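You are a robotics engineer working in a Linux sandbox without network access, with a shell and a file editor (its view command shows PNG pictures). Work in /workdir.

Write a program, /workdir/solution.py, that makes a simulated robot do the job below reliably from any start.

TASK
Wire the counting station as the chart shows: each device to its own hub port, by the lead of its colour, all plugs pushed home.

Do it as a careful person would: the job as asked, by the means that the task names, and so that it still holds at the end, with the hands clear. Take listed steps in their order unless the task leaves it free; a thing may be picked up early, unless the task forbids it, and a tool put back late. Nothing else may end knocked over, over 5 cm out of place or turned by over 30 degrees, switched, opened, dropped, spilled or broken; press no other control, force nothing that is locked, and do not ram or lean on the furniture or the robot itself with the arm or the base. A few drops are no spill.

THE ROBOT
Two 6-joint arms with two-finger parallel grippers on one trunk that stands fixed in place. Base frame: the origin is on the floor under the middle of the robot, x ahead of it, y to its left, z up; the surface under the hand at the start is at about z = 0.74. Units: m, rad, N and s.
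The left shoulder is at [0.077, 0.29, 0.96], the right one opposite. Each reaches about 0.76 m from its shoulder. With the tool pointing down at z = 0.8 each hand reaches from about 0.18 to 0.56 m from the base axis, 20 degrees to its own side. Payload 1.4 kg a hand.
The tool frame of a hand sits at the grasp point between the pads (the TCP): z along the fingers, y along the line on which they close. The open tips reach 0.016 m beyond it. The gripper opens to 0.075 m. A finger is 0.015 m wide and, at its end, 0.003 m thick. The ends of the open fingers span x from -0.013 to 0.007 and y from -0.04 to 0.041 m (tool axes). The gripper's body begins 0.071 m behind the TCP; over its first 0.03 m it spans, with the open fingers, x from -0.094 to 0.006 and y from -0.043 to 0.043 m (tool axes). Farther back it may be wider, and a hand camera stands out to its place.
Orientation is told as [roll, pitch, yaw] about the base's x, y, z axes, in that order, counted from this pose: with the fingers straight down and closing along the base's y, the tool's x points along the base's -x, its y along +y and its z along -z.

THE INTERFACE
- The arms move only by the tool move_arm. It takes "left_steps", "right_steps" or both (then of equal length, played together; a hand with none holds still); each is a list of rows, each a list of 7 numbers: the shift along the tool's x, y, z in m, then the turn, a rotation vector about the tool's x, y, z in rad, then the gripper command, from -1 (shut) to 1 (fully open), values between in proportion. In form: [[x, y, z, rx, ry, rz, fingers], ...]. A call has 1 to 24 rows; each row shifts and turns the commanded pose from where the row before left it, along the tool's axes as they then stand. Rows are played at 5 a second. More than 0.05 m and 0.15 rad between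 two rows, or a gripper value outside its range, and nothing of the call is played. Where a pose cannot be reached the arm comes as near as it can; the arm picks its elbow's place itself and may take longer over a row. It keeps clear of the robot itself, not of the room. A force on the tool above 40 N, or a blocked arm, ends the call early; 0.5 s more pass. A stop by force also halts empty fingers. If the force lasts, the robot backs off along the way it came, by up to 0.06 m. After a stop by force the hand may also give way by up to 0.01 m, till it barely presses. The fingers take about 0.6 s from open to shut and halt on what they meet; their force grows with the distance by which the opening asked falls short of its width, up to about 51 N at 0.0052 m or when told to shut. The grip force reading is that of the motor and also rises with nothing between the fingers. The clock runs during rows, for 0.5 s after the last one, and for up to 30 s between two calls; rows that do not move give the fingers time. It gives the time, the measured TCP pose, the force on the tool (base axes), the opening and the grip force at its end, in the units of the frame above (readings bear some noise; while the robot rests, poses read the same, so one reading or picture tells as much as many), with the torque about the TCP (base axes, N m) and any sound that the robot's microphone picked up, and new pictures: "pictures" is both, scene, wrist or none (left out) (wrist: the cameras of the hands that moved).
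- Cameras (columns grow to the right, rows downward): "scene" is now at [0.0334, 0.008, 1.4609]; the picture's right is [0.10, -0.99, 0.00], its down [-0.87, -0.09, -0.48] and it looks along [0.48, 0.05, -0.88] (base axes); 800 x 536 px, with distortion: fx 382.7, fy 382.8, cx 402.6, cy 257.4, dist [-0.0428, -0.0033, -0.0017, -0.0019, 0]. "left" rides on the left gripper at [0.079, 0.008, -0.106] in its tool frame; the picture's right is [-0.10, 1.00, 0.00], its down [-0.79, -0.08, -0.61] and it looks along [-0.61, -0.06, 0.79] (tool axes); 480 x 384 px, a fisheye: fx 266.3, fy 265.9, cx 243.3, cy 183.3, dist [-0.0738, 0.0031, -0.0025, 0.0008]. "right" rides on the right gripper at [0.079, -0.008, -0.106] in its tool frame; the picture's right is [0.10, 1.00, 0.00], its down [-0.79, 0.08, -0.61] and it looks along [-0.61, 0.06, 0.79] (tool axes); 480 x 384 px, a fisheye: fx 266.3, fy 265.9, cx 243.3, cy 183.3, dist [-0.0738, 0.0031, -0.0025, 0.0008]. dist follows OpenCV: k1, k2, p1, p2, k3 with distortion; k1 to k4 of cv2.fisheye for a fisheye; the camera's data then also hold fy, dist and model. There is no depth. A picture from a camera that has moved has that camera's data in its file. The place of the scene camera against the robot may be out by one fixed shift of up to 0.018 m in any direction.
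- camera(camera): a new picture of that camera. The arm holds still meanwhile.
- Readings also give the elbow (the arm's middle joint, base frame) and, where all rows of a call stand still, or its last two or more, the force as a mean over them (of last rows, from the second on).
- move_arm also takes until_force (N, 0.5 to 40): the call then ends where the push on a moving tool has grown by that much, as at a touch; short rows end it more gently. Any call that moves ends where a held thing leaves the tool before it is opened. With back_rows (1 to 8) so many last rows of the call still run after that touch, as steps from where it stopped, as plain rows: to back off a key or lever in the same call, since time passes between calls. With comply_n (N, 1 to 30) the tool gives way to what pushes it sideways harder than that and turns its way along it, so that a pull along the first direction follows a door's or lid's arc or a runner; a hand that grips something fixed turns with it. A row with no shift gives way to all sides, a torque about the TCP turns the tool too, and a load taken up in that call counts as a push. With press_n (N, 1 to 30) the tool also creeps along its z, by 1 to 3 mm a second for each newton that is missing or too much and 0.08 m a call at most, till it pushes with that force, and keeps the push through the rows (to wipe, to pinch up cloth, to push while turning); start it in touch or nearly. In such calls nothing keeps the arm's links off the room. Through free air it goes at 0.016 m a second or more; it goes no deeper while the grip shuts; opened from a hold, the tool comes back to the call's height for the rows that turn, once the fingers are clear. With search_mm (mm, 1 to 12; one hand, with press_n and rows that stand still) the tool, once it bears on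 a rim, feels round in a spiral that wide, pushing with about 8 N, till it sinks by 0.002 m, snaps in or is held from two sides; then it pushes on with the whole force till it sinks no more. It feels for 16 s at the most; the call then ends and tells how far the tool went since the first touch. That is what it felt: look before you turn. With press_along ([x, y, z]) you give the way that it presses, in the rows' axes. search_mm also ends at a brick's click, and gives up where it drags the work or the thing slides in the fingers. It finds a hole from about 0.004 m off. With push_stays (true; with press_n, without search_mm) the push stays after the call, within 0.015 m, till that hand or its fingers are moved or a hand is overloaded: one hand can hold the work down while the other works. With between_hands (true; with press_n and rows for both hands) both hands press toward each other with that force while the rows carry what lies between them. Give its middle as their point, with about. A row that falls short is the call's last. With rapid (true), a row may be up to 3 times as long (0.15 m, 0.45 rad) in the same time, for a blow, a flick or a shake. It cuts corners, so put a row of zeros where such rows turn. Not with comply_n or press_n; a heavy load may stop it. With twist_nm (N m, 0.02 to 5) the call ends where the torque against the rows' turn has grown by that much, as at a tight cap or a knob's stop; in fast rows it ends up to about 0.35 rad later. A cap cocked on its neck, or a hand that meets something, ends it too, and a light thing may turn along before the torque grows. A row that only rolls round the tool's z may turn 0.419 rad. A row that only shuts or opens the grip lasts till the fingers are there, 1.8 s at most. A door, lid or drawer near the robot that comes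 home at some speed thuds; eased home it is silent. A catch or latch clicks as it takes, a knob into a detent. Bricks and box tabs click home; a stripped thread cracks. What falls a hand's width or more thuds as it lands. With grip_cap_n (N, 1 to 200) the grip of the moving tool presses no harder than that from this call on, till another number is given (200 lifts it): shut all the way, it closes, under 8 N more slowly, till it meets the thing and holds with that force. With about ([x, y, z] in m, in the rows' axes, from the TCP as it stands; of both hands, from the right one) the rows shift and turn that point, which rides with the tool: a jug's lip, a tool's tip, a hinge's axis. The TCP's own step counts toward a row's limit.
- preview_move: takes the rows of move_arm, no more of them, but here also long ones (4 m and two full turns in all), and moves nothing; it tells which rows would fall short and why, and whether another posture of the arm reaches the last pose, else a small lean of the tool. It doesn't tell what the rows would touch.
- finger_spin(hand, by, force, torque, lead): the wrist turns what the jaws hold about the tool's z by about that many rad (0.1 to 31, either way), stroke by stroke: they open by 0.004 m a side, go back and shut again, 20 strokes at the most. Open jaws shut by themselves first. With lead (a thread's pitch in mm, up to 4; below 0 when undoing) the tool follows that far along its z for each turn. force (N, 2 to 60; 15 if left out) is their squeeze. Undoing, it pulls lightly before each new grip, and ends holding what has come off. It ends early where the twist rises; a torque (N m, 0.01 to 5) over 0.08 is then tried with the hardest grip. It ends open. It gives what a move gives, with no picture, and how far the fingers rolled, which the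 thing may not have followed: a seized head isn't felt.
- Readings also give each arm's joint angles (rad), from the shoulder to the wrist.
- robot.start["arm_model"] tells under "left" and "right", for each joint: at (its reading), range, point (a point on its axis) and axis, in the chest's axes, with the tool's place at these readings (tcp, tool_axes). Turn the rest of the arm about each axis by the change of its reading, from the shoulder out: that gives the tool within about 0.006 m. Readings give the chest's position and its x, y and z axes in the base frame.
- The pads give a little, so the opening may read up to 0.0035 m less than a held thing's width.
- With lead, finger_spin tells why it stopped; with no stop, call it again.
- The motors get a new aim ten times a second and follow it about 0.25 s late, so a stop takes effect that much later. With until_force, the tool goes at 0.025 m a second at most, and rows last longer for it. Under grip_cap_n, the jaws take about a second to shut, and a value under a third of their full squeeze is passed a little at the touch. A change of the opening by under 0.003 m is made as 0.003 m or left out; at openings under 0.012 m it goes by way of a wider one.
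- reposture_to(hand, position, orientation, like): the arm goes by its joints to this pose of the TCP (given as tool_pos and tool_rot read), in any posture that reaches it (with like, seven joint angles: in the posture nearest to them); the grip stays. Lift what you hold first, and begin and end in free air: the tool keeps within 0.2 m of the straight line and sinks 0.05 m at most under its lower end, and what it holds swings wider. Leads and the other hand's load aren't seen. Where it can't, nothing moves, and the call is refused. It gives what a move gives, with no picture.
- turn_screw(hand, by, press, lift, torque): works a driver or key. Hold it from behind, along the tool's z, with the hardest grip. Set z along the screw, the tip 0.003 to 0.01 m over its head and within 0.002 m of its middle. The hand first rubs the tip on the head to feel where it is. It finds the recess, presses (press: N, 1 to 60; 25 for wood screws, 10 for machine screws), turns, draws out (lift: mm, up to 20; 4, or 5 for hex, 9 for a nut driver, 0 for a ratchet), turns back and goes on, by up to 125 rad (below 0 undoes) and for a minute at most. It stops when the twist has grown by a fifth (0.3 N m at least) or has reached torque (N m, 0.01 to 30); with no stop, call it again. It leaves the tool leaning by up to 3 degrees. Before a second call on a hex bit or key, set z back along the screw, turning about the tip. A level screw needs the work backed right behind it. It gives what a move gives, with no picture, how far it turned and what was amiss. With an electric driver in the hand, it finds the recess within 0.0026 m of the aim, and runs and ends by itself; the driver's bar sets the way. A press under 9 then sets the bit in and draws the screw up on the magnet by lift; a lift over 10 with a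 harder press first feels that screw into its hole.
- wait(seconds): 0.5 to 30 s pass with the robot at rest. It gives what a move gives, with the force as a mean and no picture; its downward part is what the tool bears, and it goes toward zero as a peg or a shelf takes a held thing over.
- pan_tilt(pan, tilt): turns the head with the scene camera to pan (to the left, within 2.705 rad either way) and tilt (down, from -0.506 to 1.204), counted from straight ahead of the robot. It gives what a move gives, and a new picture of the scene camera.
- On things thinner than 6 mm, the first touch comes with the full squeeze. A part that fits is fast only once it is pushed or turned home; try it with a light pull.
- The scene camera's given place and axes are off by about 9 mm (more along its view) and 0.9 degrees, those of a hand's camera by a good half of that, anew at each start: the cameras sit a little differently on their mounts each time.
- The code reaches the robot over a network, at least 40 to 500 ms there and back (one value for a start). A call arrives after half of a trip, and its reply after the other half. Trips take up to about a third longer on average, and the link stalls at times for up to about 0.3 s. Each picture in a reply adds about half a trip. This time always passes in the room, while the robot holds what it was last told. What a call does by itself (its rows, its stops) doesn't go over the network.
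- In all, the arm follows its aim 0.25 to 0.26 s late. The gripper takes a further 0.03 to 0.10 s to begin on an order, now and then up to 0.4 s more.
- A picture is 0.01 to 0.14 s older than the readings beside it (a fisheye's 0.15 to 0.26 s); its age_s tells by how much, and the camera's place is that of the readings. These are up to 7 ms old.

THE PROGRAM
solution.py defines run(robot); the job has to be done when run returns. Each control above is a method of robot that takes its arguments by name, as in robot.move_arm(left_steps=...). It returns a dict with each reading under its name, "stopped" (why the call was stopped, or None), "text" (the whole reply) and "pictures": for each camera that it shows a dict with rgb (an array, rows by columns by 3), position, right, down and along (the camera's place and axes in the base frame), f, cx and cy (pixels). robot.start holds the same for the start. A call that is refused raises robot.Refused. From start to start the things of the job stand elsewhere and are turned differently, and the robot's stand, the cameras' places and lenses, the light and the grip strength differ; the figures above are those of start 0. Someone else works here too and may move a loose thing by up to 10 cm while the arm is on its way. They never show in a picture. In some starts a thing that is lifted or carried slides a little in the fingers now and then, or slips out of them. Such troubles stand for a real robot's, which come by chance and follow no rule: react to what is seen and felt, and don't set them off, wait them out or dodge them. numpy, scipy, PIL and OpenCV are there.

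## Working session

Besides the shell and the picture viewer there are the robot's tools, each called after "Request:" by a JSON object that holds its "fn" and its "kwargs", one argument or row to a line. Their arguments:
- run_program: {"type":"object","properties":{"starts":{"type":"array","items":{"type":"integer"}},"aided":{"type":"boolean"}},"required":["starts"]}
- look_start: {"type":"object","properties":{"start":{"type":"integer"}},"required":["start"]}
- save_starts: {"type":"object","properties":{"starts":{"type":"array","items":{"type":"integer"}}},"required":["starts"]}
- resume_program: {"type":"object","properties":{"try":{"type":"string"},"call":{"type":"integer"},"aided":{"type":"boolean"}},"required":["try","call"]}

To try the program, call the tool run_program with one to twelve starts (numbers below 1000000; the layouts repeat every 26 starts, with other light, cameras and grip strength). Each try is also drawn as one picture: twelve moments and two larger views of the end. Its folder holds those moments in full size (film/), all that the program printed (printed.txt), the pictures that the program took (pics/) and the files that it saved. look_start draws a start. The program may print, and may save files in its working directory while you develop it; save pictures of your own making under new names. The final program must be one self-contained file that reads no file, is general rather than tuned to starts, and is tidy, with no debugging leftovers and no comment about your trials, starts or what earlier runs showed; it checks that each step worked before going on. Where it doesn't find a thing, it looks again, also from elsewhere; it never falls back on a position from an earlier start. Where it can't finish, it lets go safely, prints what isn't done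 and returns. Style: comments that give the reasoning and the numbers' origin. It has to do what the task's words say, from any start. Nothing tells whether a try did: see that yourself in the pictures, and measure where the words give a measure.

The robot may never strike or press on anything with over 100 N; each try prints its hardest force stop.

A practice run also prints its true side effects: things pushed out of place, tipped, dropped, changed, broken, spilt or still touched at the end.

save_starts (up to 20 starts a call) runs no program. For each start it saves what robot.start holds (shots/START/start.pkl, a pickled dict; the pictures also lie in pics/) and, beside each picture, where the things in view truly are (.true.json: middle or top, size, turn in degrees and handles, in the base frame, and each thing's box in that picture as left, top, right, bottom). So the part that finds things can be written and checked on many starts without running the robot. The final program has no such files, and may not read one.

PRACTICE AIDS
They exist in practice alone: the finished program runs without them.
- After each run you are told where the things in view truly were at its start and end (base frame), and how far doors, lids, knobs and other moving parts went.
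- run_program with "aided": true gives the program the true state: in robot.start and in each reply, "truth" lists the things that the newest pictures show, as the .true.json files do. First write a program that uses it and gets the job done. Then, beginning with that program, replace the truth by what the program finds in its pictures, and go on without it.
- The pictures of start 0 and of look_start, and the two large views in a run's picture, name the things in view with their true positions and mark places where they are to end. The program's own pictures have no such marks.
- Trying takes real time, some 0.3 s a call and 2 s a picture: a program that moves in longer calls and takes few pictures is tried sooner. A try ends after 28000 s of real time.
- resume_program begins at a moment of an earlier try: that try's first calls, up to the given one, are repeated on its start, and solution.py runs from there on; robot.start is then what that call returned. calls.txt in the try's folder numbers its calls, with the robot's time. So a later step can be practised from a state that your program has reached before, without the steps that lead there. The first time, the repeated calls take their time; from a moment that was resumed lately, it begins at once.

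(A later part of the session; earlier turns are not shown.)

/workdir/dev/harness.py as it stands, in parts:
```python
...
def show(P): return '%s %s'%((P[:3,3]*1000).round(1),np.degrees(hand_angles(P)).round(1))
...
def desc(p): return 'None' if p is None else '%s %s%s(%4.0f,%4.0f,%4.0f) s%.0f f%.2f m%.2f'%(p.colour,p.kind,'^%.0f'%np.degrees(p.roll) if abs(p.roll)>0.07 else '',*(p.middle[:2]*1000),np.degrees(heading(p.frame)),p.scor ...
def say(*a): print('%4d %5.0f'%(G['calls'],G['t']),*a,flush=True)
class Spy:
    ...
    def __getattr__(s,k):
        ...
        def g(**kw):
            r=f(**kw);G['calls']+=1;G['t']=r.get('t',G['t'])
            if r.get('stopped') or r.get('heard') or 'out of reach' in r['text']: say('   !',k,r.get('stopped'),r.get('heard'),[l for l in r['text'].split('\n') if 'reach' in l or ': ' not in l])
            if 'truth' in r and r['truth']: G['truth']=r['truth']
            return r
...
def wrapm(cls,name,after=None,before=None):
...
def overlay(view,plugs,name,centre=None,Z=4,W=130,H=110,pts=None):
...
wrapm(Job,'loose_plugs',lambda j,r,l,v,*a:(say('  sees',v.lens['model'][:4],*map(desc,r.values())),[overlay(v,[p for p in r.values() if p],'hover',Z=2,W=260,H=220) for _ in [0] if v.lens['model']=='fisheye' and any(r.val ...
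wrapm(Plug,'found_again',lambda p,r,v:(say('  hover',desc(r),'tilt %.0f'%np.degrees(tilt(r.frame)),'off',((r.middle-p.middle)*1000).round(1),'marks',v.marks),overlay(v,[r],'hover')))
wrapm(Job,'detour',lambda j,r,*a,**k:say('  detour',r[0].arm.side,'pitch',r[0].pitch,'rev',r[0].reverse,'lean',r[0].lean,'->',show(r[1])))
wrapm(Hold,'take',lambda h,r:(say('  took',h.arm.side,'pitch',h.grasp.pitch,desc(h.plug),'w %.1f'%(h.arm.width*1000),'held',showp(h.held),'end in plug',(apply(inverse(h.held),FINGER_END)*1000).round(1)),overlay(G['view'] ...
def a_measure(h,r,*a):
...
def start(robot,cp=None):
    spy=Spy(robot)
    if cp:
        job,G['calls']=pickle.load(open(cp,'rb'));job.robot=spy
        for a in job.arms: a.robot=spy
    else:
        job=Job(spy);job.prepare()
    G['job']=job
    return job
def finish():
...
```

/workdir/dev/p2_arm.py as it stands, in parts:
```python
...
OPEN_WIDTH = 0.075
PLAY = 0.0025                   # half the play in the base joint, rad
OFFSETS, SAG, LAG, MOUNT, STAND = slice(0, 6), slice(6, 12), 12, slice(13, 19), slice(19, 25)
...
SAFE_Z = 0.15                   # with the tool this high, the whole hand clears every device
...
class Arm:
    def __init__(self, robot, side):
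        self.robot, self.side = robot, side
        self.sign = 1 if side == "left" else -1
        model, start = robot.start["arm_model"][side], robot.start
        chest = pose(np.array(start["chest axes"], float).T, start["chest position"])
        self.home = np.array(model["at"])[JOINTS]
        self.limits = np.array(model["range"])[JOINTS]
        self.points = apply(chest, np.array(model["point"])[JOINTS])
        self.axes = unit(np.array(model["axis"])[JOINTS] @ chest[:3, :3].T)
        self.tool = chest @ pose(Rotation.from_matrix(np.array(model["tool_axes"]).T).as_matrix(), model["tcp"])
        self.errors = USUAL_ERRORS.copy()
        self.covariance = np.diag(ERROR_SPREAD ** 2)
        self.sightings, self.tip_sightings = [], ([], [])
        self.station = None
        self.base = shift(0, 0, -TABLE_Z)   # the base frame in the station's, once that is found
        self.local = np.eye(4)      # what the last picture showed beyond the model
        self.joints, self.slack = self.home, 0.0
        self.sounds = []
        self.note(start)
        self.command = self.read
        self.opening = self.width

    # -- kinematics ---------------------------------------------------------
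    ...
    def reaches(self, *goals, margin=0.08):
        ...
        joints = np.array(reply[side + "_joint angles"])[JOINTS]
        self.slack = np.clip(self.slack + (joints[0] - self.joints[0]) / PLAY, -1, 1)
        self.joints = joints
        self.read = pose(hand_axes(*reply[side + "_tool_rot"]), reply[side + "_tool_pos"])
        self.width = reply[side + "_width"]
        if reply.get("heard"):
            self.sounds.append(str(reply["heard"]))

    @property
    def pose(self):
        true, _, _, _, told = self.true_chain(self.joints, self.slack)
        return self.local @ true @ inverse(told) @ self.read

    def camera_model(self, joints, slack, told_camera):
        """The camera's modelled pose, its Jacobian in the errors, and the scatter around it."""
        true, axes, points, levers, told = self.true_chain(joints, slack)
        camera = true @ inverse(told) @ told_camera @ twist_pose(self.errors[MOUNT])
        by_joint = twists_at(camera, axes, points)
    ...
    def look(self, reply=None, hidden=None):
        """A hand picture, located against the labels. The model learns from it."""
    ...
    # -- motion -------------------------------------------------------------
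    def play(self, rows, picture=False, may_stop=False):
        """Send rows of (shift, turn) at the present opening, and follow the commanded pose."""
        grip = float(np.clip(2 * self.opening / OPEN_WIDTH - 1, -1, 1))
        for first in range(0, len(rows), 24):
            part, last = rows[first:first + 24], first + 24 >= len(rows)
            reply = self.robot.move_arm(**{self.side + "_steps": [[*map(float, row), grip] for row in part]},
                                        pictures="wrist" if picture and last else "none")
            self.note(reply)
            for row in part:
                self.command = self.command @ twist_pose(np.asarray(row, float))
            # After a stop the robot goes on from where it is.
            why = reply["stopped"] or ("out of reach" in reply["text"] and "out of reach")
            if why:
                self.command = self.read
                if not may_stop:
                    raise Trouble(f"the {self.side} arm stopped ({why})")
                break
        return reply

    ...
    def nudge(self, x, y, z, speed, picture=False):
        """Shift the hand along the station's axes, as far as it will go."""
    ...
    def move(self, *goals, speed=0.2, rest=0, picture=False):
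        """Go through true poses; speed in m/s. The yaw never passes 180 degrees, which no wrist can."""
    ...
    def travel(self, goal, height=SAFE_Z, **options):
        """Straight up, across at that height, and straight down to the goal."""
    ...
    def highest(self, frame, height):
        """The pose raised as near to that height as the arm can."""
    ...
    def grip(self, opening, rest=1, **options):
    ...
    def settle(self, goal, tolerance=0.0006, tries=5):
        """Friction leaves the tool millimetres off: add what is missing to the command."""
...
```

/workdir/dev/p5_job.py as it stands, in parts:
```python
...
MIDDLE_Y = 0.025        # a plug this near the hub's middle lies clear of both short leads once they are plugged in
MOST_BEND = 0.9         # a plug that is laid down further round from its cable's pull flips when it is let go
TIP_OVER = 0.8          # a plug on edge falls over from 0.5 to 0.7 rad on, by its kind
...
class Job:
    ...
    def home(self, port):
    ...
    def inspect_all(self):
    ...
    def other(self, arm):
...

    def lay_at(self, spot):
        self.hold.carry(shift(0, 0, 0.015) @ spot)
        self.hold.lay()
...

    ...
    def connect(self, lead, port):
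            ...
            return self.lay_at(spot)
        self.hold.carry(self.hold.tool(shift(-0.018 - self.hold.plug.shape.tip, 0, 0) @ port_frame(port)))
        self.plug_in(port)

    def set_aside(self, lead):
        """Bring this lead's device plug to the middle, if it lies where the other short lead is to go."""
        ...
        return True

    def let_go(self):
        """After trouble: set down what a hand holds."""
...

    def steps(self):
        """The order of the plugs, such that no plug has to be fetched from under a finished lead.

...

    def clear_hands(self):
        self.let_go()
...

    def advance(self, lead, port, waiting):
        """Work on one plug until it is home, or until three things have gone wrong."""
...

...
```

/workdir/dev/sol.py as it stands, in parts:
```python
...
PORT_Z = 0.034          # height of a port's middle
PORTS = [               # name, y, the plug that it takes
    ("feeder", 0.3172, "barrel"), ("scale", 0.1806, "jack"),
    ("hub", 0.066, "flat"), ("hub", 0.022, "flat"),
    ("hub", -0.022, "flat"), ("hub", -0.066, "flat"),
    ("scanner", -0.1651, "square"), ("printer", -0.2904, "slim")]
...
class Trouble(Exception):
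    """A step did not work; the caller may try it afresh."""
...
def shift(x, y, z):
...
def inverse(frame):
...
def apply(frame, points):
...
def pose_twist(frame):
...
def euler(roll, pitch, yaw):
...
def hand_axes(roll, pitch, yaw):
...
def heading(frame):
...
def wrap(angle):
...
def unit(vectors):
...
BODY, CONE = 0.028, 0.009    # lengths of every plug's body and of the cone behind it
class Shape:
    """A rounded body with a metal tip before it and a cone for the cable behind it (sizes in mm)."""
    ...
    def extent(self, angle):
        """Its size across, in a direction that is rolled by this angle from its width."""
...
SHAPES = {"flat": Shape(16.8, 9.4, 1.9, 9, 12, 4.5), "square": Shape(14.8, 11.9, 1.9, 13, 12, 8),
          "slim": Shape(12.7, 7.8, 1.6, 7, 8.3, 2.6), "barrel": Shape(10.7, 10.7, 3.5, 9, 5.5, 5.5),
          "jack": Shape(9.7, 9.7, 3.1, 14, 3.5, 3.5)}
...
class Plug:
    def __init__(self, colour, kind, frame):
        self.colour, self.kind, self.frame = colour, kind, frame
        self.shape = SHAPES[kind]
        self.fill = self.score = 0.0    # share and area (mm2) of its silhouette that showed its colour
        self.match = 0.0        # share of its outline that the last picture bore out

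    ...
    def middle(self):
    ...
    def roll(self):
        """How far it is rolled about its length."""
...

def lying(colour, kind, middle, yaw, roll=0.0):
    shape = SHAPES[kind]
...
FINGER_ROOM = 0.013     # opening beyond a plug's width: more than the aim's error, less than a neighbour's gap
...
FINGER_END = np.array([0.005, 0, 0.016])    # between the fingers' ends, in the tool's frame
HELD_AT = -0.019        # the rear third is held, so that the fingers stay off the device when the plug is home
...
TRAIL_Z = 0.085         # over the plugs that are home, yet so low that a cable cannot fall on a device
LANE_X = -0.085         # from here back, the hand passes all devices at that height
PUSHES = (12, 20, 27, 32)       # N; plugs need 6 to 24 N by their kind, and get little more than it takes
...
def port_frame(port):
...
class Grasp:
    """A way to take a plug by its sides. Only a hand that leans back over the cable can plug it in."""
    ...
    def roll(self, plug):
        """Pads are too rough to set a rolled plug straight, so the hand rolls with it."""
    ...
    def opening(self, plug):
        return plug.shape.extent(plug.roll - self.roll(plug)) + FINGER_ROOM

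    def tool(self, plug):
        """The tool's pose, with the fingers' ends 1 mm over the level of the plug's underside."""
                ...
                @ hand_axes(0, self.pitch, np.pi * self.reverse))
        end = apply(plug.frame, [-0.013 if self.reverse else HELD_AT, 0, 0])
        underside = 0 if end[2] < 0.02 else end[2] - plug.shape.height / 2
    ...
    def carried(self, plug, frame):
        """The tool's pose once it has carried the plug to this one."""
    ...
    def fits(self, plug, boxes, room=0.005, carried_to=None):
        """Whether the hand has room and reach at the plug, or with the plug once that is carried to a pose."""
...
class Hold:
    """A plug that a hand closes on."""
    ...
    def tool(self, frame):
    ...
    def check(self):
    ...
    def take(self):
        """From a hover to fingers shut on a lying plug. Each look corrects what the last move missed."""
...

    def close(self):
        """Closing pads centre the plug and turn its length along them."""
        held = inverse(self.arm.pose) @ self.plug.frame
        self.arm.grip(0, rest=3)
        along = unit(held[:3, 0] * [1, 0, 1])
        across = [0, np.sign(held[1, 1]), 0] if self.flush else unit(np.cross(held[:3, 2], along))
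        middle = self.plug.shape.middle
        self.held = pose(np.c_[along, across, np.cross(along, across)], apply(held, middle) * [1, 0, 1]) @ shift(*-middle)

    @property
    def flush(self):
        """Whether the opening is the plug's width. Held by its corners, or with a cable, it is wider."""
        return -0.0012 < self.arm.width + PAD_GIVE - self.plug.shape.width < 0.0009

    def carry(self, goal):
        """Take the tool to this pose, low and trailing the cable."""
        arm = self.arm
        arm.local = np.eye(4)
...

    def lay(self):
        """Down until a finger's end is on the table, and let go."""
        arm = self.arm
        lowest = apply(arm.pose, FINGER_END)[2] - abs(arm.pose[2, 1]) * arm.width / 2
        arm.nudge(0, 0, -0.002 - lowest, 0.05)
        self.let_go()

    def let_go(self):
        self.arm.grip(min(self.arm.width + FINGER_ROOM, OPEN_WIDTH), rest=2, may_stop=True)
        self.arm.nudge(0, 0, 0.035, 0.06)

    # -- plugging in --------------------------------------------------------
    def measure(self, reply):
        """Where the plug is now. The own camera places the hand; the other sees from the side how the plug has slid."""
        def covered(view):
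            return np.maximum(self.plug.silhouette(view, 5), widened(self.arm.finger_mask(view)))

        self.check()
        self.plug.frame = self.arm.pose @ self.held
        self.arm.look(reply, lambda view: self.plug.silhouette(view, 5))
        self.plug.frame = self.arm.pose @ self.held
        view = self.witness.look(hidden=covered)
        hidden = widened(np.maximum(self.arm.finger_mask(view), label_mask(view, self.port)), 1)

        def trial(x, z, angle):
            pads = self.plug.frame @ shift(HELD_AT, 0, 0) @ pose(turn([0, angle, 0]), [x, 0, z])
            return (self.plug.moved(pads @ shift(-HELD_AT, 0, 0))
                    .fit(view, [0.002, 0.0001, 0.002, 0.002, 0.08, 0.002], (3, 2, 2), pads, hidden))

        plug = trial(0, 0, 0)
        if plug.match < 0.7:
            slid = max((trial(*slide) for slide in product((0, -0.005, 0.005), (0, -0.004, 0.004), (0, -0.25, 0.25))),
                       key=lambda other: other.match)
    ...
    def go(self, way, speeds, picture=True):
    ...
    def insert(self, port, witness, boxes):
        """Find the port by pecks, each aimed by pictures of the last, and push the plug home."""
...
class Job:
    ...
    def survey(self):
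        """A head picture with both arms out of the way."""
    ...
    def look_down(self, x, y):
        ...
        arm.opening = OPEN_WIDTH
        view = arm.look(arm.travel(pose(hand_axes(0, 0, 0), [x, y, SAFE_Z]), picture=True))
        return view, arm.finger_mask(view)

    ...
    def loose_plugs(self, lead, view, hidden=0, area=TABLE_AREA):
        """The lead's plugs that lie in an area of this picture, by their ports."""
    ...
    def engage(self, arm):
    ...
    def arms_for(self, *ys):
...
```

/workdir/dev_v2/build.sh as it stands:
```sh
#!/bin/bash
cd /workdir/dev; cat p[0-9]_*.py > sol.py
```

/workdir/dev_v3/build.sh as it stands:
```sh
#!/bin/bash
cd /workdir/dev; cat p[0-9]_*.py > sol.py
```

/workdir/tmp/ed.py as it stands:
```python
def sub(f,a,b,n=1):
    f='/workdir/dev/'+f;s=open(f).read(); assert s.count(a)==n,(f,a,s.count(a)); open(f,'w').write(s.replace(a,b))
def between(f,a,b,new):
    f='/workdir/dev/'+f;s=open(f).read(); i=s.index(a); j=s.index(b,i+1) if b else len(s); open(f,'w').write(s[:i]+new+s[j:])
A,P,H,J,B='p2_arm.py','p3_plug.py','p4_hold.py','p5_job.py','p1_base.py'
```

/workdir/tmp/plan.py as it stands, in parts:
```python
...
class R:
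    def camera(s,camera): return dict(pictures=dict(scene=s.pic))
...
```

```bash
cd /workdir; cp -r dev dev_v3b; python3 - <<'EOF'
import sys;sys.path.insert(0,'tmp')
from ed import *
sub(P,'''def lying(colour''','''class Pair(Plug):
    """A lead's two plugs side by side. A hand can take them as one, so that no end is left to swing about."""

    def __init__(self, plugs):
        self.plugs, self.colour, self.kind = plugs, plugs[0].colour, "pair"
        axes = euler(0, 0, heading(plugs[0].frame + plugs[1].frame))
        (x0, y0, _), (x1, y1, _) = (plug.middle @ axes for plug in plugs)
        sides = [y + side * plug.shape.extent(plug.roll) / 2 for y, plug in zip((y0, y1), plugs) for side in (1, -1)]
        self.frame = pose(axes, axes @ [(x0 + x1 + BODY) / 2, (min(sides) + max(sides)) / 2, 0.005])
        self.shape = Shape(1000 * np.ptp(sides), 10, 2, 0, 0, 0)
        self.gap = np.ptp(sorted(sides)[1:3])
        self.match = min(plug.match for plug in plugs)
        # The fingers must pass on both sides, and then have both bodies between their pads.
        self.tidy = (self.shape.width < OPEN_WIDTH - 0.006 and abs(x0 - x1) < 0.014
                     and abs(wrap(heading(plugs[0].frame) - heading(plugs[1].frame))) < 0.8)

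    def fit_lying(self, view, doubt, hidden=None):
        return Pair([plug.fit_lying(view, doubt, hidden) for plug in self.plugs])

    def found_again(self, view):
        return Pair([plug.found_again(view) for plug in self.plugs])


def lying(colour''')
sub(A,'''    def play(self, rows, picture=False, may_stop=False):''','''    def play(self, rows, picture=False, may_stop=False):''')
sub(A,'''pictures="wrist" if picture and last else "none")''','''pictures="wrist" if picture and last else "none", grip_cap_n=self.squeeze)''')
sub(A,'''        self.opening = self.width
''','''        self.opening, self.squeeze = self.width, LIGHT_GRIP
''')
sub(A,'''PLAY = 0.0025 ''','''LIGHT_GRIP, FIRM_GRIP = 14, 200     # N; fingers that close on the table could wedge the hand with their full force
PLAY = 0.0025 ''')
sub(H,'return plug.shape.extent(plug.roll - self.roll(plug)) + FINGER_ROOM','return min(plug.shape.extent(plug.roll - self.roll(plug)) + FINGER_ROOM, OPEN_WIDTH)')
sub(H,'end = apply(plug.frame, [-0.013 if self.reverse else HELD_AT, 0, 0])','end = apply(plug.frame, [-0.013 if self.reverse else -0.016 if plug.kind == "pair" else HELD_AT, 0, 0])')
sub(H,'self.arm.grip(0, rest=3)','self.arm.squeeze = LIGHT_GRIP\n        self.arm.grip(0, rest=6)')
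sub(J,'''        view = arm.look(arm.travel(pose(hand_axes(0, 0, 0), [x, y, SAFE_Z]), picture=True))
''','''        poses = [pose(hand_axes(0, pitch, 0), [x + 0.1 * pitch, y, SAFE_Z]) for pitch in (0, -0.1, -0.2, -0.35)]
        view = arm.look(arm.travel(next((goal for goal in poses if arm.reaches(goal, margin=0.04)), poses[-1]), picture=True))
''')
sub('harness.py',"wrapm(Plug,'found_again'","wrapm(Pair,'found_again',lambda p,r,v:say('  pair',desc(r),'w %.1f gap %.1f'%(r.shape.width*1000,r.gap*1000),r.tidy))\nwrapm(Plug,'found_again'")
sub('harness.py',"overlay(G['view'],[h.plug],'take')","overlay(G['view'],getattr(h.plug,'plugs',[h.plug]),'take')")
sub('harness.py',"        for a in job.arms: a.robot=spy\n","        for a in job.arms: a.robot=spy;a.__dict__.setdefault('squeeze',14)\n")
EOF
bash dev/build.sh
cat > solution.py <<'EOF'
import sys; sys.path.insert(0,'/workdir/dev')
from harness import *
def pair_of(job,lead):
    ps=list(job.loose_plugs(lead,job.view).values())
    return Pair(ps)
def move_pair(job,lead,x,y,want=0):
    pair=pair_of(job,lead);say('pair',desc(pair),'gap %.1f'%(pair.gap*1000),pair.tidy)
    boxes=job.boxes()
    grasps=[Grasp(arm,p,rev) for p in (-0.3,-0.6,0) for rev in (False,True) for arm in job.arms_for(pair.middle[1],y)]
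    grasps=[g for g in grasps if g.fits(pair,boxes)]
    for h in sorted(np.arange(-1.5,1.51,0.15),key=lambda h:abs(h-want)):
        spot=pose(euler(0,0,h),[x,y,0.005])@shift(BODY/2,0,0)
        g=next((g for g in grasps if g.fits(pair,boxes,carried_to=spot)),None)
        if g: break
    goal=g.carried(pair,spot);say('plan',g.arm.side,g.pitch,g.reverse,show(g.tool(pair)),'->',show(goal))
    arm=job.engage(g.arm);arm.opening=g.opening(pair)
    pair=pair.found_again(arm.look(arm.travel(shift(0,0,0.05)@g.tool(pair),picture=True)))
    hold=Hold(g,pair);hold.take()
    H=0.2 if lead.long else 0.1
    arm.local=np.eye(4)
    up=arm.highest(shift(*(0.03*pair.frame[:3,0]*lead.long))@arm.pose,H)
    out=shift(min(0,-0.11-up[0,3]),0,0)@up
    over=arm.highest(shift(*(-(0.07 if lead.long else 0.04)*spot[:3,0]))@goal,H)
    say(show(up),show(over))
    arm.move(up,*[out][:arm.reaches(out,margin=0.04)],speed=0.12);job.robot.camera(camera='scene')
    arm.move(over,speed=0.12);say('w',arm.width);job.robot.camera(camera='scene')
    arm.move(shift(0,0,0.012)@goal,speed=0.1);say('w',arm.width)
    lowest=apply(arm.pose,FINGER_END)[2];arm.nudge(0,0,-0.002-lowest,0.05)
    arm.grip(0.06,rest=3);arm.nudge(0,0,0.035,0.06)
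    job.survey();pair=pair_of(job,lead);say('now',desc(pair),'gap %.1f'%(pair.gap*1000),pair.tidy)
def run(robot):
    job=start(robot,'/workdir/runs/023_start6/cp_021.pkl');job.survey()
    L={l.colour:l for l in job.leads}
    for c,x,y in (('red',-0.06,-0.005),('blue',-0.05,0.1),('red',-0.05,-0.1),('yellow',-0.07,-0.28),('yellow',-0.05,-0.28),('green',-0.07,0.33),('green',-0.05,0.33)):
        try: move_pair(job,L[c],x,y)
        except Exception as e: traceback.print_exc(limit=-1);[a.grip(0.07,rest=3,may_stop=True) for a in job.arms];job.survey()
EOF
```

```text
(no output)
```

Request:
{"fn": "resume_program", "kwargs": {
  "try": "023_start6",
  "call": 21
}}

```text
start 6: the program ran to its end; ended at 84 s after 22 calls; force stops 0; side effects: none; picture: runs/024_start6/film.png
truly, at the start (base frame, m): green lead middle [0.46, 0.335, 0.742]; green flat plug middle [0.329, 0.284, 0.745], turned 68.0 degrees; green barrel plug middle [0.347, 0.329, 0.745], turned 68.0 degrees; blue lead middle [0.374, -0.195, 0.742]; blue flat plug middle [0.379, -0.1, 0.745], turned -18.0 degrees; blue jack plug middle [0.426, -0.112, 0.745], turned -18.0 degrees; red lead middle [0.385, 0.132, 0.742]; red flat plug middle [0.388, 0.04, 0.745], turned 167.0 degrees; red square plug middle [0.341, 0.049, 0.746], turned 167.0 degrees; yellow lead middle [0.516, -0.432, 0.742]; yellow flat plug middle [0.409, -0.393, 0.745], turned 82.0 degrees; yellow slim plug middle [0.417, -0.346, 0.744], turned 82.0 degrees
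truly, at the end (base frame, m): green lead middle [0.46, 0.335, 0.742]; green flat plug middle [0.329, 0.284, 0.745], turned 68.0 degrees; green barrel plug middle [0.347, 0.329, 0.745], turned 68.0 degrees; blue lead middle [0.374, -0.195, 0.742]; blue flat plug middle [0.379, -0.1, 0.745], turned -18.0 degrees; blue jack plug middle [0.426, -0.112, 0.745], turned -18.0 degrees; red lead middle [0.385, 0.132, 0.742]; red flat plug middle [0.388, 0.04, 0.745], turned 167.0 degrees; red square plug middle [0.341, 0.049, 0.746], turned 167.0 degrees; yellow lead middle [0.516, -0.432, 0.742]; yellow flat plug middle [0.409, -0.393, 0.745], turned 82.0 degrees; yellow slim plug middle [0.417, -0.346, 0.744], turned 82.0 degrees; blank block middle [0.378, -0.641, 0.75], turned -13.0 degrees; figure five block middle [0.436, -0.641, 0.752], turned -84.0 degrees; letter f block middle [0.376, -0.699, 0.752], turned -78.0 degrees; letter r block middle [0.439, -0.694, 0.752], turned -76.0 degrees
                                                                                                                                                                          ^^^^^^^
AttributeError: 'Pair' object has no attribute 'score'
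  34    69 SURVEY home []
  34    69   sees radi yellow flat( -53,-353, 172) s421 f0.68 m0.89 yellow slim( -44,-306, 173) s364 f0.76 m0.86
Traceback (most recent call last):
  File "/workdir/dev/harness.py", line 9, in desc
    def desc(p): return 'None' if p is None else '%s %s%s(%4.0f,%4.0f,%4.0f) s%.0f f%.2f m%.2f'%(p.colour,p.kind,'^%.0f'%np.degrees(p.roll) if abs(p.roll)>0.07 else '',*(p.middle[:2]*1000),np.degrees(heading(p.frame)),p.score,p.fill,p.match)
                                                                                                                                                                                                                          ^^^^^^^
AttributeError: 'Pair' object has no attribute 'score'
  37    74 SURVEY home []
  37    74   sees radi green flat(-131, 326, 157) s508 f0.80 m0.81 green barrel(-113, 371, 156) s352 f0.78 m0.79
Traceback (most recent call last):
  File "/workdir/dev/harness.py", line 9, in desc
    def desc(p): return 'None' if p is None else '%s %s%s(%4.0f,%4.0f,%4.0f) s%.0f f%.2f m%.2f'%(p.colour,p.kind,'^%.0f'%np.degrees(p.roll) if abs(p.roll)>0.07 else '',*(p.middle[:2]*1000),np.degrees(heading(p.frame)),p.score,p.fill,p.match)
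                                                                                                                                                                                                                          ^^^^^^^
AttributeError: 'Pair' object has no attribute 'score'
  40    78 SURVEY home []
  40    78   sees radi green flat(-131, 326, 158) s517 f0.81 m0.82 green barrel(-113, 371, 156) s347 f0.77 m0.78
Traceback (most recent call last):
  File "/workdir/dev/harness.py", line 9, in desc
    def desc(p): return 'None' if p is None else '%s %s%s(%4.0f,%4.0f,%4.0f) s%.0f f%.2f m%.2f'%(p.colour,p.kind,'^%.0f'%np.degrees(p.roll) if abs(p.roll)>0.07 else '',*(p.middle[:2]*1000),np.degrees(heading(p.frame)),p.score,p.fill,p.match)
                                                                                                                                                                                                                          ^^^^^^^
AttributeError: 'Pair' object has no attribute 'score'
  43    83 SURVEY home []
```

```bash
cd /workdir; d=$(ls runs | tail -1); grep -v "SURVEY\|hover\|sees" runs/$d/printed.txt | cut -c1-150; python3 tmp/tops.py $d
```

```text
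Traceback (most recent call last):
  File "/workdir/dev/harness.py", line 9, in desc
    def desc(p): return 'None' if p is None else '%s %s%s(%4.0f,%4.0f,%4.0f) s%.0f f%.2f m%.2f'%(p.colour,p.kind,'^%.0f'%np.degrees(p.roll) if abs(p.r
                                                                                                                                                      
AttributeError: 'Pair' object has no attribute 'score'
Traceback (most recent call last):
  File "/workdir/dev/harness.py", line 9, in desc
    def desc(p): return 'None' if p is None else '%s %s%s(%4.0f,%4.0f,%4.0f) s%.0f f%.2f m%.2f'%(p.colour,p.kind,'^%.0f'%np.degrees(p.roll) if abs(p.r
                                                                                                                                                      
AttributeError: 'Pair' object has no attribute 'score'
Traceback (most recent call last):
  File "/workdir/dev/harness.py", line 9, in desc
    def desc(p): return 'None' if p is None else '%s %s%s(%4.0f,%4.0f,%4.0f) s%.0f f%.2f m%.2f'%(p.colour,p.kind,'^%.0f'%np.degrees(p.roll) if abs(p.r
                                                                                                                                                      
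AttributeError: 'Pair' object has no attribute 'score'
Traceback (most recent call last):
  File "/workdir/dev/harness.py", line 9, in desc
    def desc(p): return 'None' if p is None else '%s %s%s(%4.0f,%4.0f,%4.0f) s%.0f f%.2f m%.2f'%(p.colour,p.kind,'^%.0f'%np.degrees(p.roll) if abs(p.r
                                                                                                                                                      
AttributeError: 'Pair' object has no attribute 'score'
Traceback (most recent call last):
  File "/workdir/dev/harness.py", line 9, in desc
    def desc(p): return 'None' if p is None else '%s %s%s(%4.0f,%4.0f,%4.0f) s%.0f f%.2f m%.2f'%(p.colour,p.kind,'^%.0f'%np.degrees(p.roll) if abs(p.r
                                                                                                                                                      
AttributeError: 'Pair' object has no attribute 'score'
Traceback (most recent call last):
  File "/workdir/dev/harness.py", line 9, in desc
    def desc(p): return 'None' if p is None else '%s %s%s(%4.0f,%4.0f,%4.0f) s%.0f f%.2f m%.2f'%(p.colour,p.kind,'^%.0f'%np.degrees(p.roll) if abs(p.r
                                                                                                                                                      
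AttributeError: 'Pair' object has no attribute 'score'
Traceback (most recent call last):
  File "/workdir/dev/harness.py", line 9, in desc
    def desc(p): return 'None' if p is None else '%s %s%s(%4.0f,%4.0f,%4.0f) s%.0f f%.2f m%.2f'%(p.colour,p.kind,'^%.0f'%np.degrees(p.roll) if abs(p.r
                                                                                                                                                      
AttributeError: 'Pair' object has no attribute 'score'
2 distinct
```

```bash
cd /workdir; python3 - <<'EOF'
import sys;sys.path.insert(0,'tmp')
from ed import *
sub(P,'''    def __init__(self, colour, kind, frame):
        self.colour, self.kind, self.frame = colour, kind, frame
        self.shape = SHAPES[kind]
''','''    def __init__(self, colour, kind, frame, shape=None):
        self.colour, self.kind, self.frame = colour, kind, frame
        self.shape = shape or SHAPES[kind]
''')
sub(P,'''        self.plugs, self.colour, self.kind = plugs, plugs[0].colour, "pair"
''','')
sub(P,'''        self.frame = pose(axes, axes @ [(x0 + x1 + BODY) / 2, (min(sides) + max(sides)) / 2, 0.005])
        self.shape = Shape(1000 * np.ptp(sides), 10, 2, 0, 0, 0)
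        self.gap = np.ptp(sorted(sides)[1:3])
''','''        frame = pose(axes, axes @ [(x0 + x1 + BODY) / 2, (min(sides) + max(sides)) / 2, 0.005])
        super().__init__(plugs[0].colour, "pair", frame, Shape(1000 * np.ptp(sides), 10, 2, 0, 0, 0))
        self.plugs, self.gap = plugs, np.ptp(sorted(sides)[1:3])
''')
sub('harness.py',"REC=[];","sys.stdout=open('log.txt','w',buffering=1) if '/runs/' in os.getcwd() else sys.stdout\nREC=[];")
EOF
sed -i 's/printed.txt/log.txt/' tmp/brief.py; sed -i 's/traceback.print_exc(limit=-1)/say(repr(e))/' solution.py; bash dev/build.sh; python3 -c "
import sys;sys.path.insert(0,'dev')
from harness import *
p=Pair([lying('red','flat',(0,0),0),lying('red','square',(0,-0.048),0)]);print(desc(p),p.gap,p.tidy,p.roll)"
```

```text
red pair(   0, -24,   0) s0 f0.00 m0.00 0.03219999999999999 True 0.0
```

Request:
{"fn": "resume_program", "kwargs": {
  "try": "023_start6",
  "call": 21
}}

```text
start 6: the program ran to its end; ended at 275 s after 96 calls; force stops 0; side effects: none; picture: runs/025_start6/film.png
truly, at the start (base frame, m): green lead middle [0.46, 0.335, 0.742]; green flat plug middle [0.329, 0.284, 0.745], turned 68.0 degrees; green barrel plug middle [0.347, 0.329, 0.745], turned 68.0 degrees; blue lead middle [0.374, -0.195, 0.742]; blue flat plug middle [0.379, -0.1, 0.745], turned -18.0 degrees; blue jack plug middle [0.426, -0.112, 0.745], turned -18.0 degrees; red lead middle [0.385, 0.132, 0.742]; red flat plug middle [0.388, 0.04, 0.745], turned 167.0 degrees; red square plug middle [0.341, 0.049, 0.746], turned 167.0 degrees; yellow lead middle [0.516, -0.432, 0.742]; yellow flat plug middle [0.409, -0.393, 0.745], turned 82.0 degrees; yellow slim plug middle [0.417, -0.346, 0.744],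 turned 82.0 degrees
truly, at the end (base frame, m): green lead middle [0.287, 0.278, 0.74]; green flat plug middle [0.432, 0.292, 0.745], turned -106.0 degrees; green barrel plug middle [0.399, 0.287, 0.745], turned -109.0 degrees; blue lead middle [0.313, 0.059, 0.742]; blue flat plug middle [0.405, 0.068, 0.745], turned -94.0 degrees; blue jack plug middle [0.406, 0.052, 0.745], turned -83.0 degrees; red lead middle [0.312, -0.049, 0.742]; red flat plug middle [0.4, -0.041, 0.745], turned -96.0 degrees; red square plug middle [0.403, -0.059, 0.746], turned -86.0 degrees; yellow lead middle [0.346, -0.439, 0.743]; yellow flat plug middle [0.387, -0.329, 0.745], turned -4.0 degrees; yellow slim plug middle [0.405, -0.329, 0.744], turned 0.0 degrees; blank block middle [0.378, -0.641, 0.75], turned -13.0 degrees; figure five block middle [0.436, -0.641, 0.752], turned -84.0 degrees; letter f block middle [0.376, -0.699, 0.752], turned -78.0 degrees; letter r block middle [0.439, -0.694, 0.752], turned -76.0 degrees
```

```bash
cd /workdir; d=$(ls runs | tail -1); grep -v "SURVEY\|hover\|sees" runs/$d/log.txt | cut -c1-130; python3 tmp/tops.py $d
```

```text
  22     0 pair red pair( -96,  86,-103) s0 f0.00 m0.96 gap 32.0 True
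  22     0 plan left -0.3 False [-95.2  88.1  17.8] [   0.   -17.2 -103.1] -> [-62.   -5.   17.8] [ -0.  -17.2  -0. ]
  23    56   pair red pair( -95,  87,-103) s0 f0.00 m0.94 w 64.1 gap 32.1 True
  27    68   took left pitch -0.3 red pair( -95,  87,-103) s0 f0.00 m0.91 w 31.4 held [-11.5   0.   16.2] [179.7 -17.4 180. ] end 
  27    68 [-97.5  90.7 100. ] [  -0.4  -17.2 -103.4] [-102.   -5.  100.] [ -0.  -17.2  -0. ]
  30    75 w 0.0314
  32    78 w 0.0314
  38    87 AttributeError("'NoneType' object has no attribute 'frame'")
  41    93 pair blue pair( -61, -67,  72) s0 f0.00 m0.89 gap 34.6 True
  41    93 plan right -0.6 False [-63.  -73.3  17. ] [  0.  -34.4  72. ] -> [-56.9 100.   17. ] [ -0.  -34.4  -0. ]
  42    99   pair blue pair( -61, -67,  72) s0 f0.00 m0.94 w 61.4 gap 34.7 True
  46   111   took right pitch -0.6 blue pair( -61, -67,  72) s0 f0.00 m0.92 w 26.2 held [-10.2   0.   21.7] [-179.9  -34.2 -180. ]
  46   111 [-64.  -71.6 100. ] [  0.3 -34.7  72.9] [-96.9 100.  100. ] [ -0.  -34.4  -0. ]
  49   118 w 0.0262
  51   120 w 0.0261
  57   130 now blue pair( -56, 103,  -0) s0 f0.00 m0.61 gap 3.3 True
  57   130 AttributeError("'NoneType' object has no attribute 'frame'")
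  60   136 pair yellow pair( -49,-330, 172) s0 f0.00 m0.85 gap 32.7 True
  60   136 plan right -0.6 True [ -54.6 -329.5   17. ] [  0.  -34.4  -7.9] -> [ -69.6 -274.1   17. ] [  0.  -34.4 -94.1]
  61   141   pair yellow pair( -50,-331, 171) s0 f0.00 m0.94 w 62.7 gap 32.5 True
  65   154   took right pitch -0.6 yellow pair( -53,-331, 172) s0 f0.00 m0.94 w 29.1 held [14.5  0.   3.2] [179.9  34.6   0. ] end
  65   154 [ -84. -324.  200.] [  0.1 -35.   -8.8] [ -74.5 -343.9  200. ] [  0.  -34.4 -94.1]
  68   161 w 0.0291
  70   165 w 0.0291
  76   175 now yellow pair( -76,-294,  -3) s0 f0.00 m0.45 gap 9.9 False
  76   175 pair yellow pair( -76,-294,  -3) s0 f0.00 m0.45 gap 9.9 False
  76   175 plan right -0.3 False [ -78.  -293.9   17.8] [  0.  -17.2  -2.8] -> [ -52.  -280.    17.8] [ -0.  -17.2  -0. ]
  77   182   pair yellow pair( -78,-293,  -0) s0 f0.00 m0.30 w 29.2 gap 2.7 False
  80   188 Trouble('the plug is not between the fingers')
  85   196 pair green pair(-122, 347, 157) s0 f0.00 m0.79 gap 34.9 True
  85   196 plan left 0 True [-118.8  345.7   17. ] [  0.    0.  -23.1] -> [-72.  326.5  17. ] [   0.     0.  -119.8]
  86   201   pair green pair(-124, 348, 159) s0 f0.00 m0.89 w 62.3 gap 34.3 True
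  90   213   took left pitch 0 green pair(-124, 346, 159) s0 f0.00 m0.88 w 27.2 held [17.3  0.  11.2] [-180.     0.1    0. ] end i
  90   213 [-148.6  355.4  200. ] [ -0.3  -0.2 -20.8] [-106.8  265.8  200. ] [   0.     0.  -119.8]
  93   221 w 0.0272
  95   225 w 0.0272
 101   236 now green pair( -66, 351,  58) s0 f0.00 m0.82 gap 15.3 False
 101   236 pair green pair( -66, 351,  58) s0 f0.00 m0.82 gap 15.3 False
 101   236 plan left -0.6 False [-69.4 345.   17. ] [ -0.  -34.4  57.9] -> [-56.9 330.   17. ] [ -0.  -34.4  -0. ]
 102   243   pair green pair( -68, 348,  58) s0 f0.00 m0.93 w 42.1 gap 14.5 False
 106   255   took left pitch -0.6 green pair( -69, 348,  58) s0 f0.00 m0.88 w 16.6 held [-11.4   0.   21.4] [-179.9  -34.2 -180. ]
 106   255 [-55.5 368.3 200. ] [ -0.2 -35.1  58.4] [-126.9  330.   200. ] [ -0.  -34.4  -0. ]
 109   262 w 0.0166
 111   266 w 0.0166
 117   274 now green pair( -46, 332,-104) s0 f0.00 m0.41 gap 20.9 False
9 distinct
```

```bash
cd /workdir; ls runs/025_start6/pics | head -40 | tr '\n' ' '; python3 - <<'EOF'
import cv2,glob,numpy as np
F=sorted(glob.glob('/workdir/runs/025_start6/top_*.jpg'),key=lambda f:int(f.split('_')[-1][:-4]))
print([f[-7:-4] for f in F])
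T=[cv2.imread(f)[:,:740] for f in F if f[-7:-4] in ('038','057','076','101','117')]
S=sorted(glob.glob('/workdir/runs/025_start6/pics/*scene.png'))
print([s.split('/')[-1] for s in S])
T.append(T[0]*0)
cv2.imwrite('/workdir/tmp/a.png',np.vstack([np.hstack(T[i:i+2]) for i in range(0,6,2)]))
EOF
```

```text
031_scene.json 031_scene.png 032_scene.json 032_scene.png 033_left.json 033_left.png 037_left.json 037_left.png 041_scene.json 041_scene.png 043_scene.json 043_scene.png 052_scene.json 052_scene.png 056_scene.json 056_scene.png 057_right.json 057_right.png 061_right.json 061_right.png 065_scene.json 065_scene.png 067_scene.json 067_scene.png 075_scene.json 075_scene.png 078_scene.json 078_scene.png 079_right.json 079_right.png 083_right.json 083_right.png 087_scene.json 087_scene.png 089_scene.json 089_scene.png 097_scene.json 097_scene.png 098_right.json 098_right.png ['022', '038', '041', '057', '060', '076', '085', '101', '117']
['031_scene.png', '032_scene.png', '041_scene.png', '043_scene.png', '052_scene.png', '056_scene.png', '065_scene.png', '067_scene.png', '075_scene.png', '078_scene.png', '087_scene.png', '089_scene.png', '097_scene.png', '108_scene.png', '116_scene.png', '118_scene.png', '126_scene.png', '134_scene.png', '136_scene.png', '143_scene.png']
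```

View /workdir/tmp/a.png

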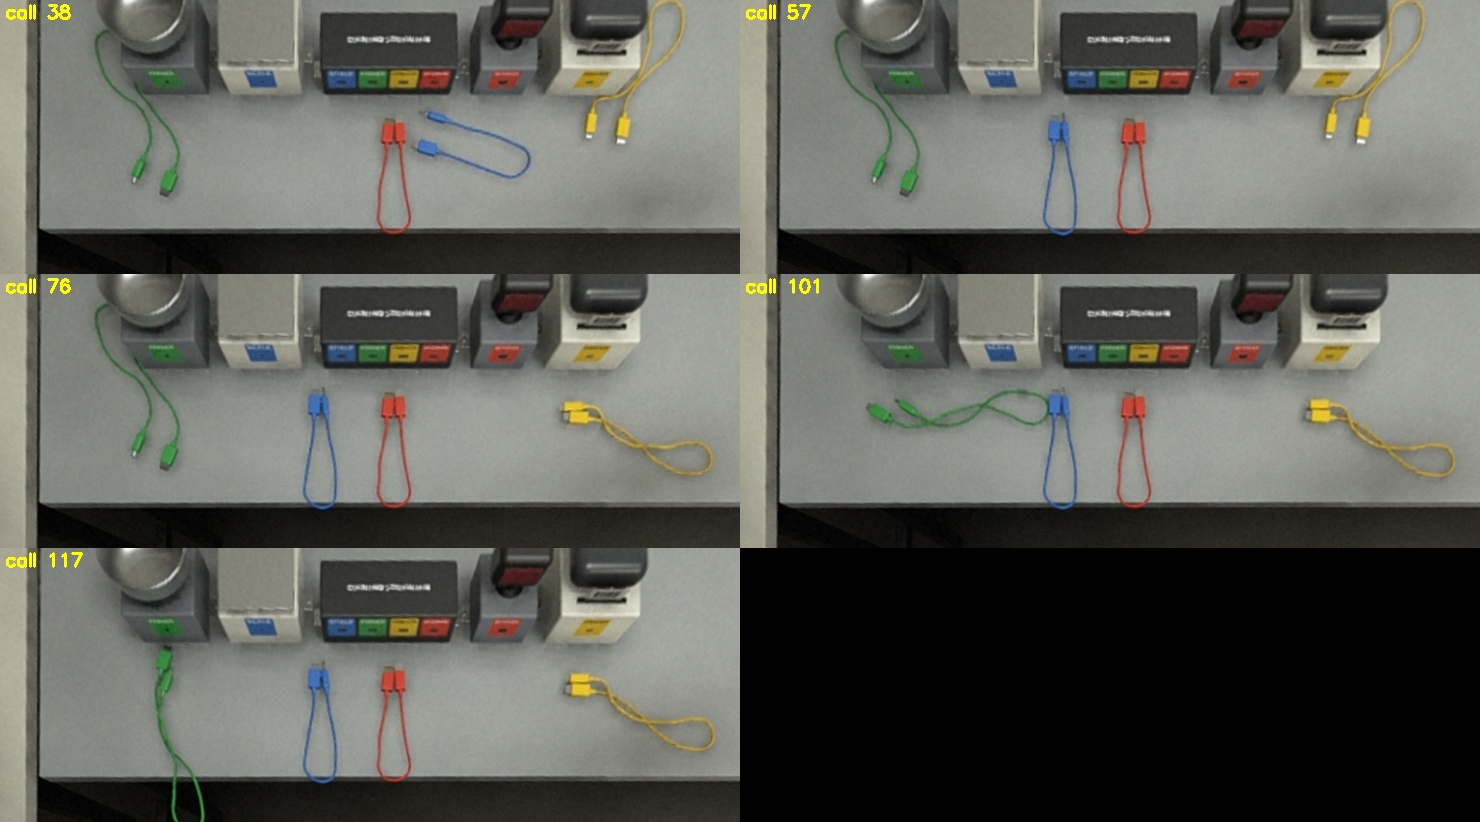

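```bash
cd /workdir; python3 - <<'EOF'
import sys;sys.path.insert(0,'tmp')
from ed import *
between(H,'    def close(self)','    @property\n    def flush','''    def close(self):
        """Closing pads centre the plug and turn its length along them."""
        arm, held = self.arm, inverse(self.arm.pose) @ self.plug.frame
        arm.squeeze = LIGHT_GRIP
        arm.grip(0, rest=6)
        self.check()
        if self.plug.kind != "pair":    # squeezed hard, two plugs would ride up on each other
            if arm.width > np.hypot(self.plug.shape.width, self.plug.shape.height) + 0.001:
                raise Trouble("the fingers hold more than the plug")
            arm.squeeze = FIRM_GRIP
            arm.grip(0, rest=2)
        along = unit(held[:3, 0] * [1, 0, 1])
        across = [0, np.sign(held[1, 1]), 0] if self.flush else unit(np.cross(held[:3, 2], along))
        middle = self.plug.shape.middle
        self.held = pose(np.c_[along, across, np.cross(along, across)], apply(held, middle) * [1, 0, 1]) @ shift(*-middle)

''')
between(H,'    def carry(self','    def lay(self','''    def carry(self, goal, height, lane=True, run_in=(0, 0, 0)):
        """Take the tool up to a height, across (if asked, first back from the devices) and down to this pose."""
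        arm = self.arm
        arm.local = np.eye(4)
        up = arm.highest(arm.pose, height)
        out = shift(min(0, LANE_X - up[0, 3]), 0, 0) @ up
        over = arm.highest(shift(*-np.array(run_in)) @ goal, height)
        arm.move(up, *[out][:lane and arm.reaches(out, margin=0.04)],
                 over if arm.reaches(over, margin=0.04) else arm.highest(goal, height), speed=0.12)
        self.check()
        arm.move(goal, speed=0.1)
        self.check()

''')
between(H,'    def lay(self','    # -- plugging in','''    def lay(self):
        """Down until a finger's end is on the table, and let go."""
        arm = self.arm
        lowest = apply(arm.pose, FINGER_END)[2] - abs(arm.pose[2, 1]) * arm.width / 2
        arm.nudge(0, 0, -0.002 - lowest, 0.05)
        if self.plug.kind == "pair" and arm.width > 0.022:
            self.part()
        self.let_go()

    def let_go(self):
        self.arm.grip(min(self.arm.width + FINGER_ROOM, OPEN_WIDTH), rest=2, may_stop=True)
        self.arm.nudge(0, 0, 0.035, 0.06)

    def part(self):
        """Friction keeps two laid plugs together. Shut fingers go down between their cables and open a gap."""
        arm = self.arm
        frame = arm.pose @ self.held
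        ahead = unit(frame[:3, 0] * [1, 1, 0])
        left, right = sorted(self.plug.plugs, key=lambda plug: -plug.middle @ self.plug.frame[:3, 1])
        between = apply(frame, [-BODY - CONE - 0.004, (right.shape.width - left.shape.width) / 4, 0])
        above = shift(*(between - apply(arm.pose, FINGER_END))[:2], 0.016) @ arm.pose
        arm.grip(arm.width + FINGER_ROOM, rest=2)
        arm.nudge(0, 0, 0.02, 0.06)
        arm.opening, arm.squeeze = 0, FIRM_GRIP
        arm.move(above, speed=0.06, rest=2)
        arm.settle(above, 0.001, 3)
        arm.nudge(0, 0, -0.017, 0.04)
        # Pushed at the back only, the plugs would just turn their noses together; so on between the bodies.
        arm.grip(0.013, rest=2)
        arm.nudge(*0.026 * ahead, 0.04)

''')
sub(H,'LANE_X = -0.085 ','LANE_X = -0.095 ')
sub(J,'self.hold.carry(shift(0, 0, 0.015) @ spot)','self.hold.carry(shift(0, 0, 0.015) @ spot, *self.way_to(spot))')
sub(J,'''        self.hold.carry(self.hold.tool(shift(-0.018 - self.hold.plug.shape.tip, 0, 0) @ port_frame(port)))
''','''        goal = self.hold.tool(shift(-0.018 - self.hold.plug.shape.tip, 0, 0) @ port_frame(port))
        self.hold.carry(goal, *self.way_to(goal))
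''')
sub(J,'''    def lay_at(self, spot):''','''    def way_to(self, goal):
        """The height for carrying one plug, and whether by the lane. Low is best: lifted, it twists its lead over."""
        low, high = sorted((goal[1, 3], self.hold.arm.pose[1, 3]))
        crossing = any(low - 0.02 < PORTS[port][1] < high + 0.02 for port in self.plugged)
        return (TRAIL_Z, True) if crossing else (PORT_Z + 0.014, False)

    def lay_at(self, spot):''')
between(J,'    def set_aside(self','    def let_go','''    def bay(self, lead):
        """The y at which a lead is laid out: its first plug then goes straight in, and leaves room at the second."""
        if lead.long:
            return PORTS[lead.device][1] - 0.055 * lead.side
        return PORTS[lead.hub][1] - 0.034

    def crowding(self, lead, frame):
        """How much of other leads lies where this one would, with its plugs at that frame."""
        x, y, _ = apply(inverse(frame), np.concatenate(
            [np.pad(other.cells, ((0, 0), (0, 1))) for other in self.leads if other is not lead])).T
        return np.count_nonzero((np.abs(y) < 0.048) & (x < 0.03) & (x > (-0.07 if lead.long else -0.15)))

    def berth(self, lead, pair, yaw):
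        """The frame to lay a pair at: its bay if that is free, else a free place outside the other short lead's."""
        def frame(y):
            return pose(euler(0, 0, yaw), [-0.05 - 0.025 * abs(np.sin(yaw)), y, 0.005]) @ shift(BODY / 2, 0, 0)

        bays = [self.bay(other) for other in self.leads if other is not lead and not other.long]
        places = [y for y in self.bay(lead) + np.arange(-0.4, 0.401, 0.01)
                  if abs(y) < 0.4 and all(abs(y - bay) > 0.1 for bay in bays) and (y * lead.side > 0 or not lead.long)]
        return frame(min(places, key=lambda y: abs(y - self.bay(lead)) + 0.02 * self.crowding(lead, frame(y))))

    def lay_out(self, lead):
        """Carry a whole lead by both plugs to its bay, facing the devices as nearly as a hand can turn it."""
        plugs = list(self.loose_plugs(lead, self.view).values())
        if len(plugs) < 2 or not all(plugs) or not Pair(plugs).tidy:
            return
        pair, boxes = Pair(plugs), self.boxes()
        grasps = [Grasp(arm, pitch, reverse, lean) for lean in (0, 0.2, -0.2) for pitch in (-0.3, -0.6, 0)
                  for reverse in (False, True) for arm in self.arms_for(pair.middle[1], self.bay(lead))]
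        grasps = [grasp for grasp in grasps if grasp.fits(pair, boxes)]
        # A long lead points along the table, with its loop to the outside: the table is not deep enough for it.
        for yaw in -lead.side * np.arange(1.05 * lead.long, 1.9, 0.1):
            berth = self.berth(lead, pair, yaw)
            grasp = next((grasp for grasp in grasps if grasp.fits(pair, boxes, carried_to=berth)), None)
            if grasp:
                break
        else:
            raise Trouble("no grasp reaches the lead")
        twist = pose_twist(inverse(berth) @ pair.frame)
        if np.linalg.norm(twist[:2]) < 0.02 and abs(twist[5]) < 0.35:
            return
        goal, arm = grasp.carried(pair, berth), self.engage(grasp.arm)
        arm.opening = grasp.opening(pair)
        pair = pair.found_again(arm.look(arm.travel(shift(0, 0, 0.05) @ grasp.tool(pair), picture=True)))
        if pair.match < 0.55 or not pair.tidy or not grasp.fits(pair, boxes, 0.001):
            raise Trouble("the lead is not where it was seen")
        self.hold = Hold(grasp, pair)
        self.hold.take()
        # The loop hangs clear of the table on the way, and is then drawn out behind the plugs.
        height, run_in = (0.2, 0.07) if lead.long else (0.1, 0.04)
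        self.hold.carry(shift(0, 0, 0.012) @ goal, height, run_in=run_in * berth[:3, 0])
        self.hold.lay()
        self.hold = None

''')
between(J,'    def steps(self','    def clear_hands','')
between(J,'    def advance(self',None,'''    def attempt(self, lead, step, *arguments):
        """Do a step on a fresh head picture; whether it went through."""
        try:
            self.let_go()
            self.survey()
            step(lead, *arguments)
            return True
        except (Trouble, self.robot.Refused) as trouble:
            print(f"{lead.colour} lead: {trouble}")
            return False

    def stage(self, lead):
        for _ in range(3):
            if any(port in self.plugged for port in lead.ports) or self.attempt(lead, self.lay_out):
                return

    def wire(self, lead):
        """The plug that lies before its port goes in first; the other's long way then leaves no end loose."""
        for port in lead.ports[::-1] if lead.long else lead.ports:
            troubles = 0
            for _ in range(6):
                if self.home(port) or troubles == 3:
                    break
                troubles += not self.attempt(lead, self.connect, port)

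    def work(self):
        self.survey()
        # The short leads lie on each other's side, so the first may have to wait beside its bay for the second.
        first, second = sorted((lead for lead in self.leads if not lead.long),
                               key=lambda lead: self.crowding(lead, shift(-0.036, self.bay(lead), 0)))
        for _ in range(ROUNDS):
            for lead in (first, second, first):
                self.stage(lead)
            for lead in sorted(self.leads, key=lambda lead: lead.long):
                if lead.long:
                    self.stage(lead)
                self.wire(lead)
            self.let_go()
            self.inspect_all()
            if all(map(self.home, range(len(PORTS)))):
                break
        self.survey()
''')
sub(J,'MOST_BEND = 0.9 ','ROUNDS = 1\nMOST_BEND = 0.9 ')
sub('harness.py',"wrapm(Job,'detour'","wrapm(Hold,'carry',None,lambda h,g,*a,**k:say('  carry',h.arm.side,h.plug.kind,show(g),a))\nwrapm(Job,'detour'")
sub('harness.py',"            r=f(**kw);","            if G['calls']>G.get('limit',450): raise SystemExit\n            r=f(**kw);")
EOF
grep -n "aside\|MIDDLE_Y" dev/p5_job.py; bash dev/build.sh
cat > solution.py <<'EOF'
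import sys; sys.path.insert(0,'/workdir/dev')
from harness import *
def run(robot):
    try:
        job=start(robot,'/workdir/runs/023_start6/cp_021.pkl');job.work()
    finally: finish()
EOF
```

```text
7:MIDDLE_Y = 0.025        # a plug this near the hub's middle lies clear of both short leads once they are plugged in
174:    def spots(self, lead, plug, port, aside):
183:        for x, y in product((-0.07, -0.09, -0.11, -0.13), (-0.01, 0.005, 0.02) * np.array(lead.side) if aside
200:    def detour(self, lead, plug, port, aside=False):
202:        boxes, spots = self.boxes(), self.spots(lead, plug, port, aside)
223:    def fetch(self, lead, port, plug, aside=False):
226:            grasp, spot = None if aside else self.direct_grasp(plug, port), None
228:                grasp, spot = self.detour(lead, plug, port, aside)
```

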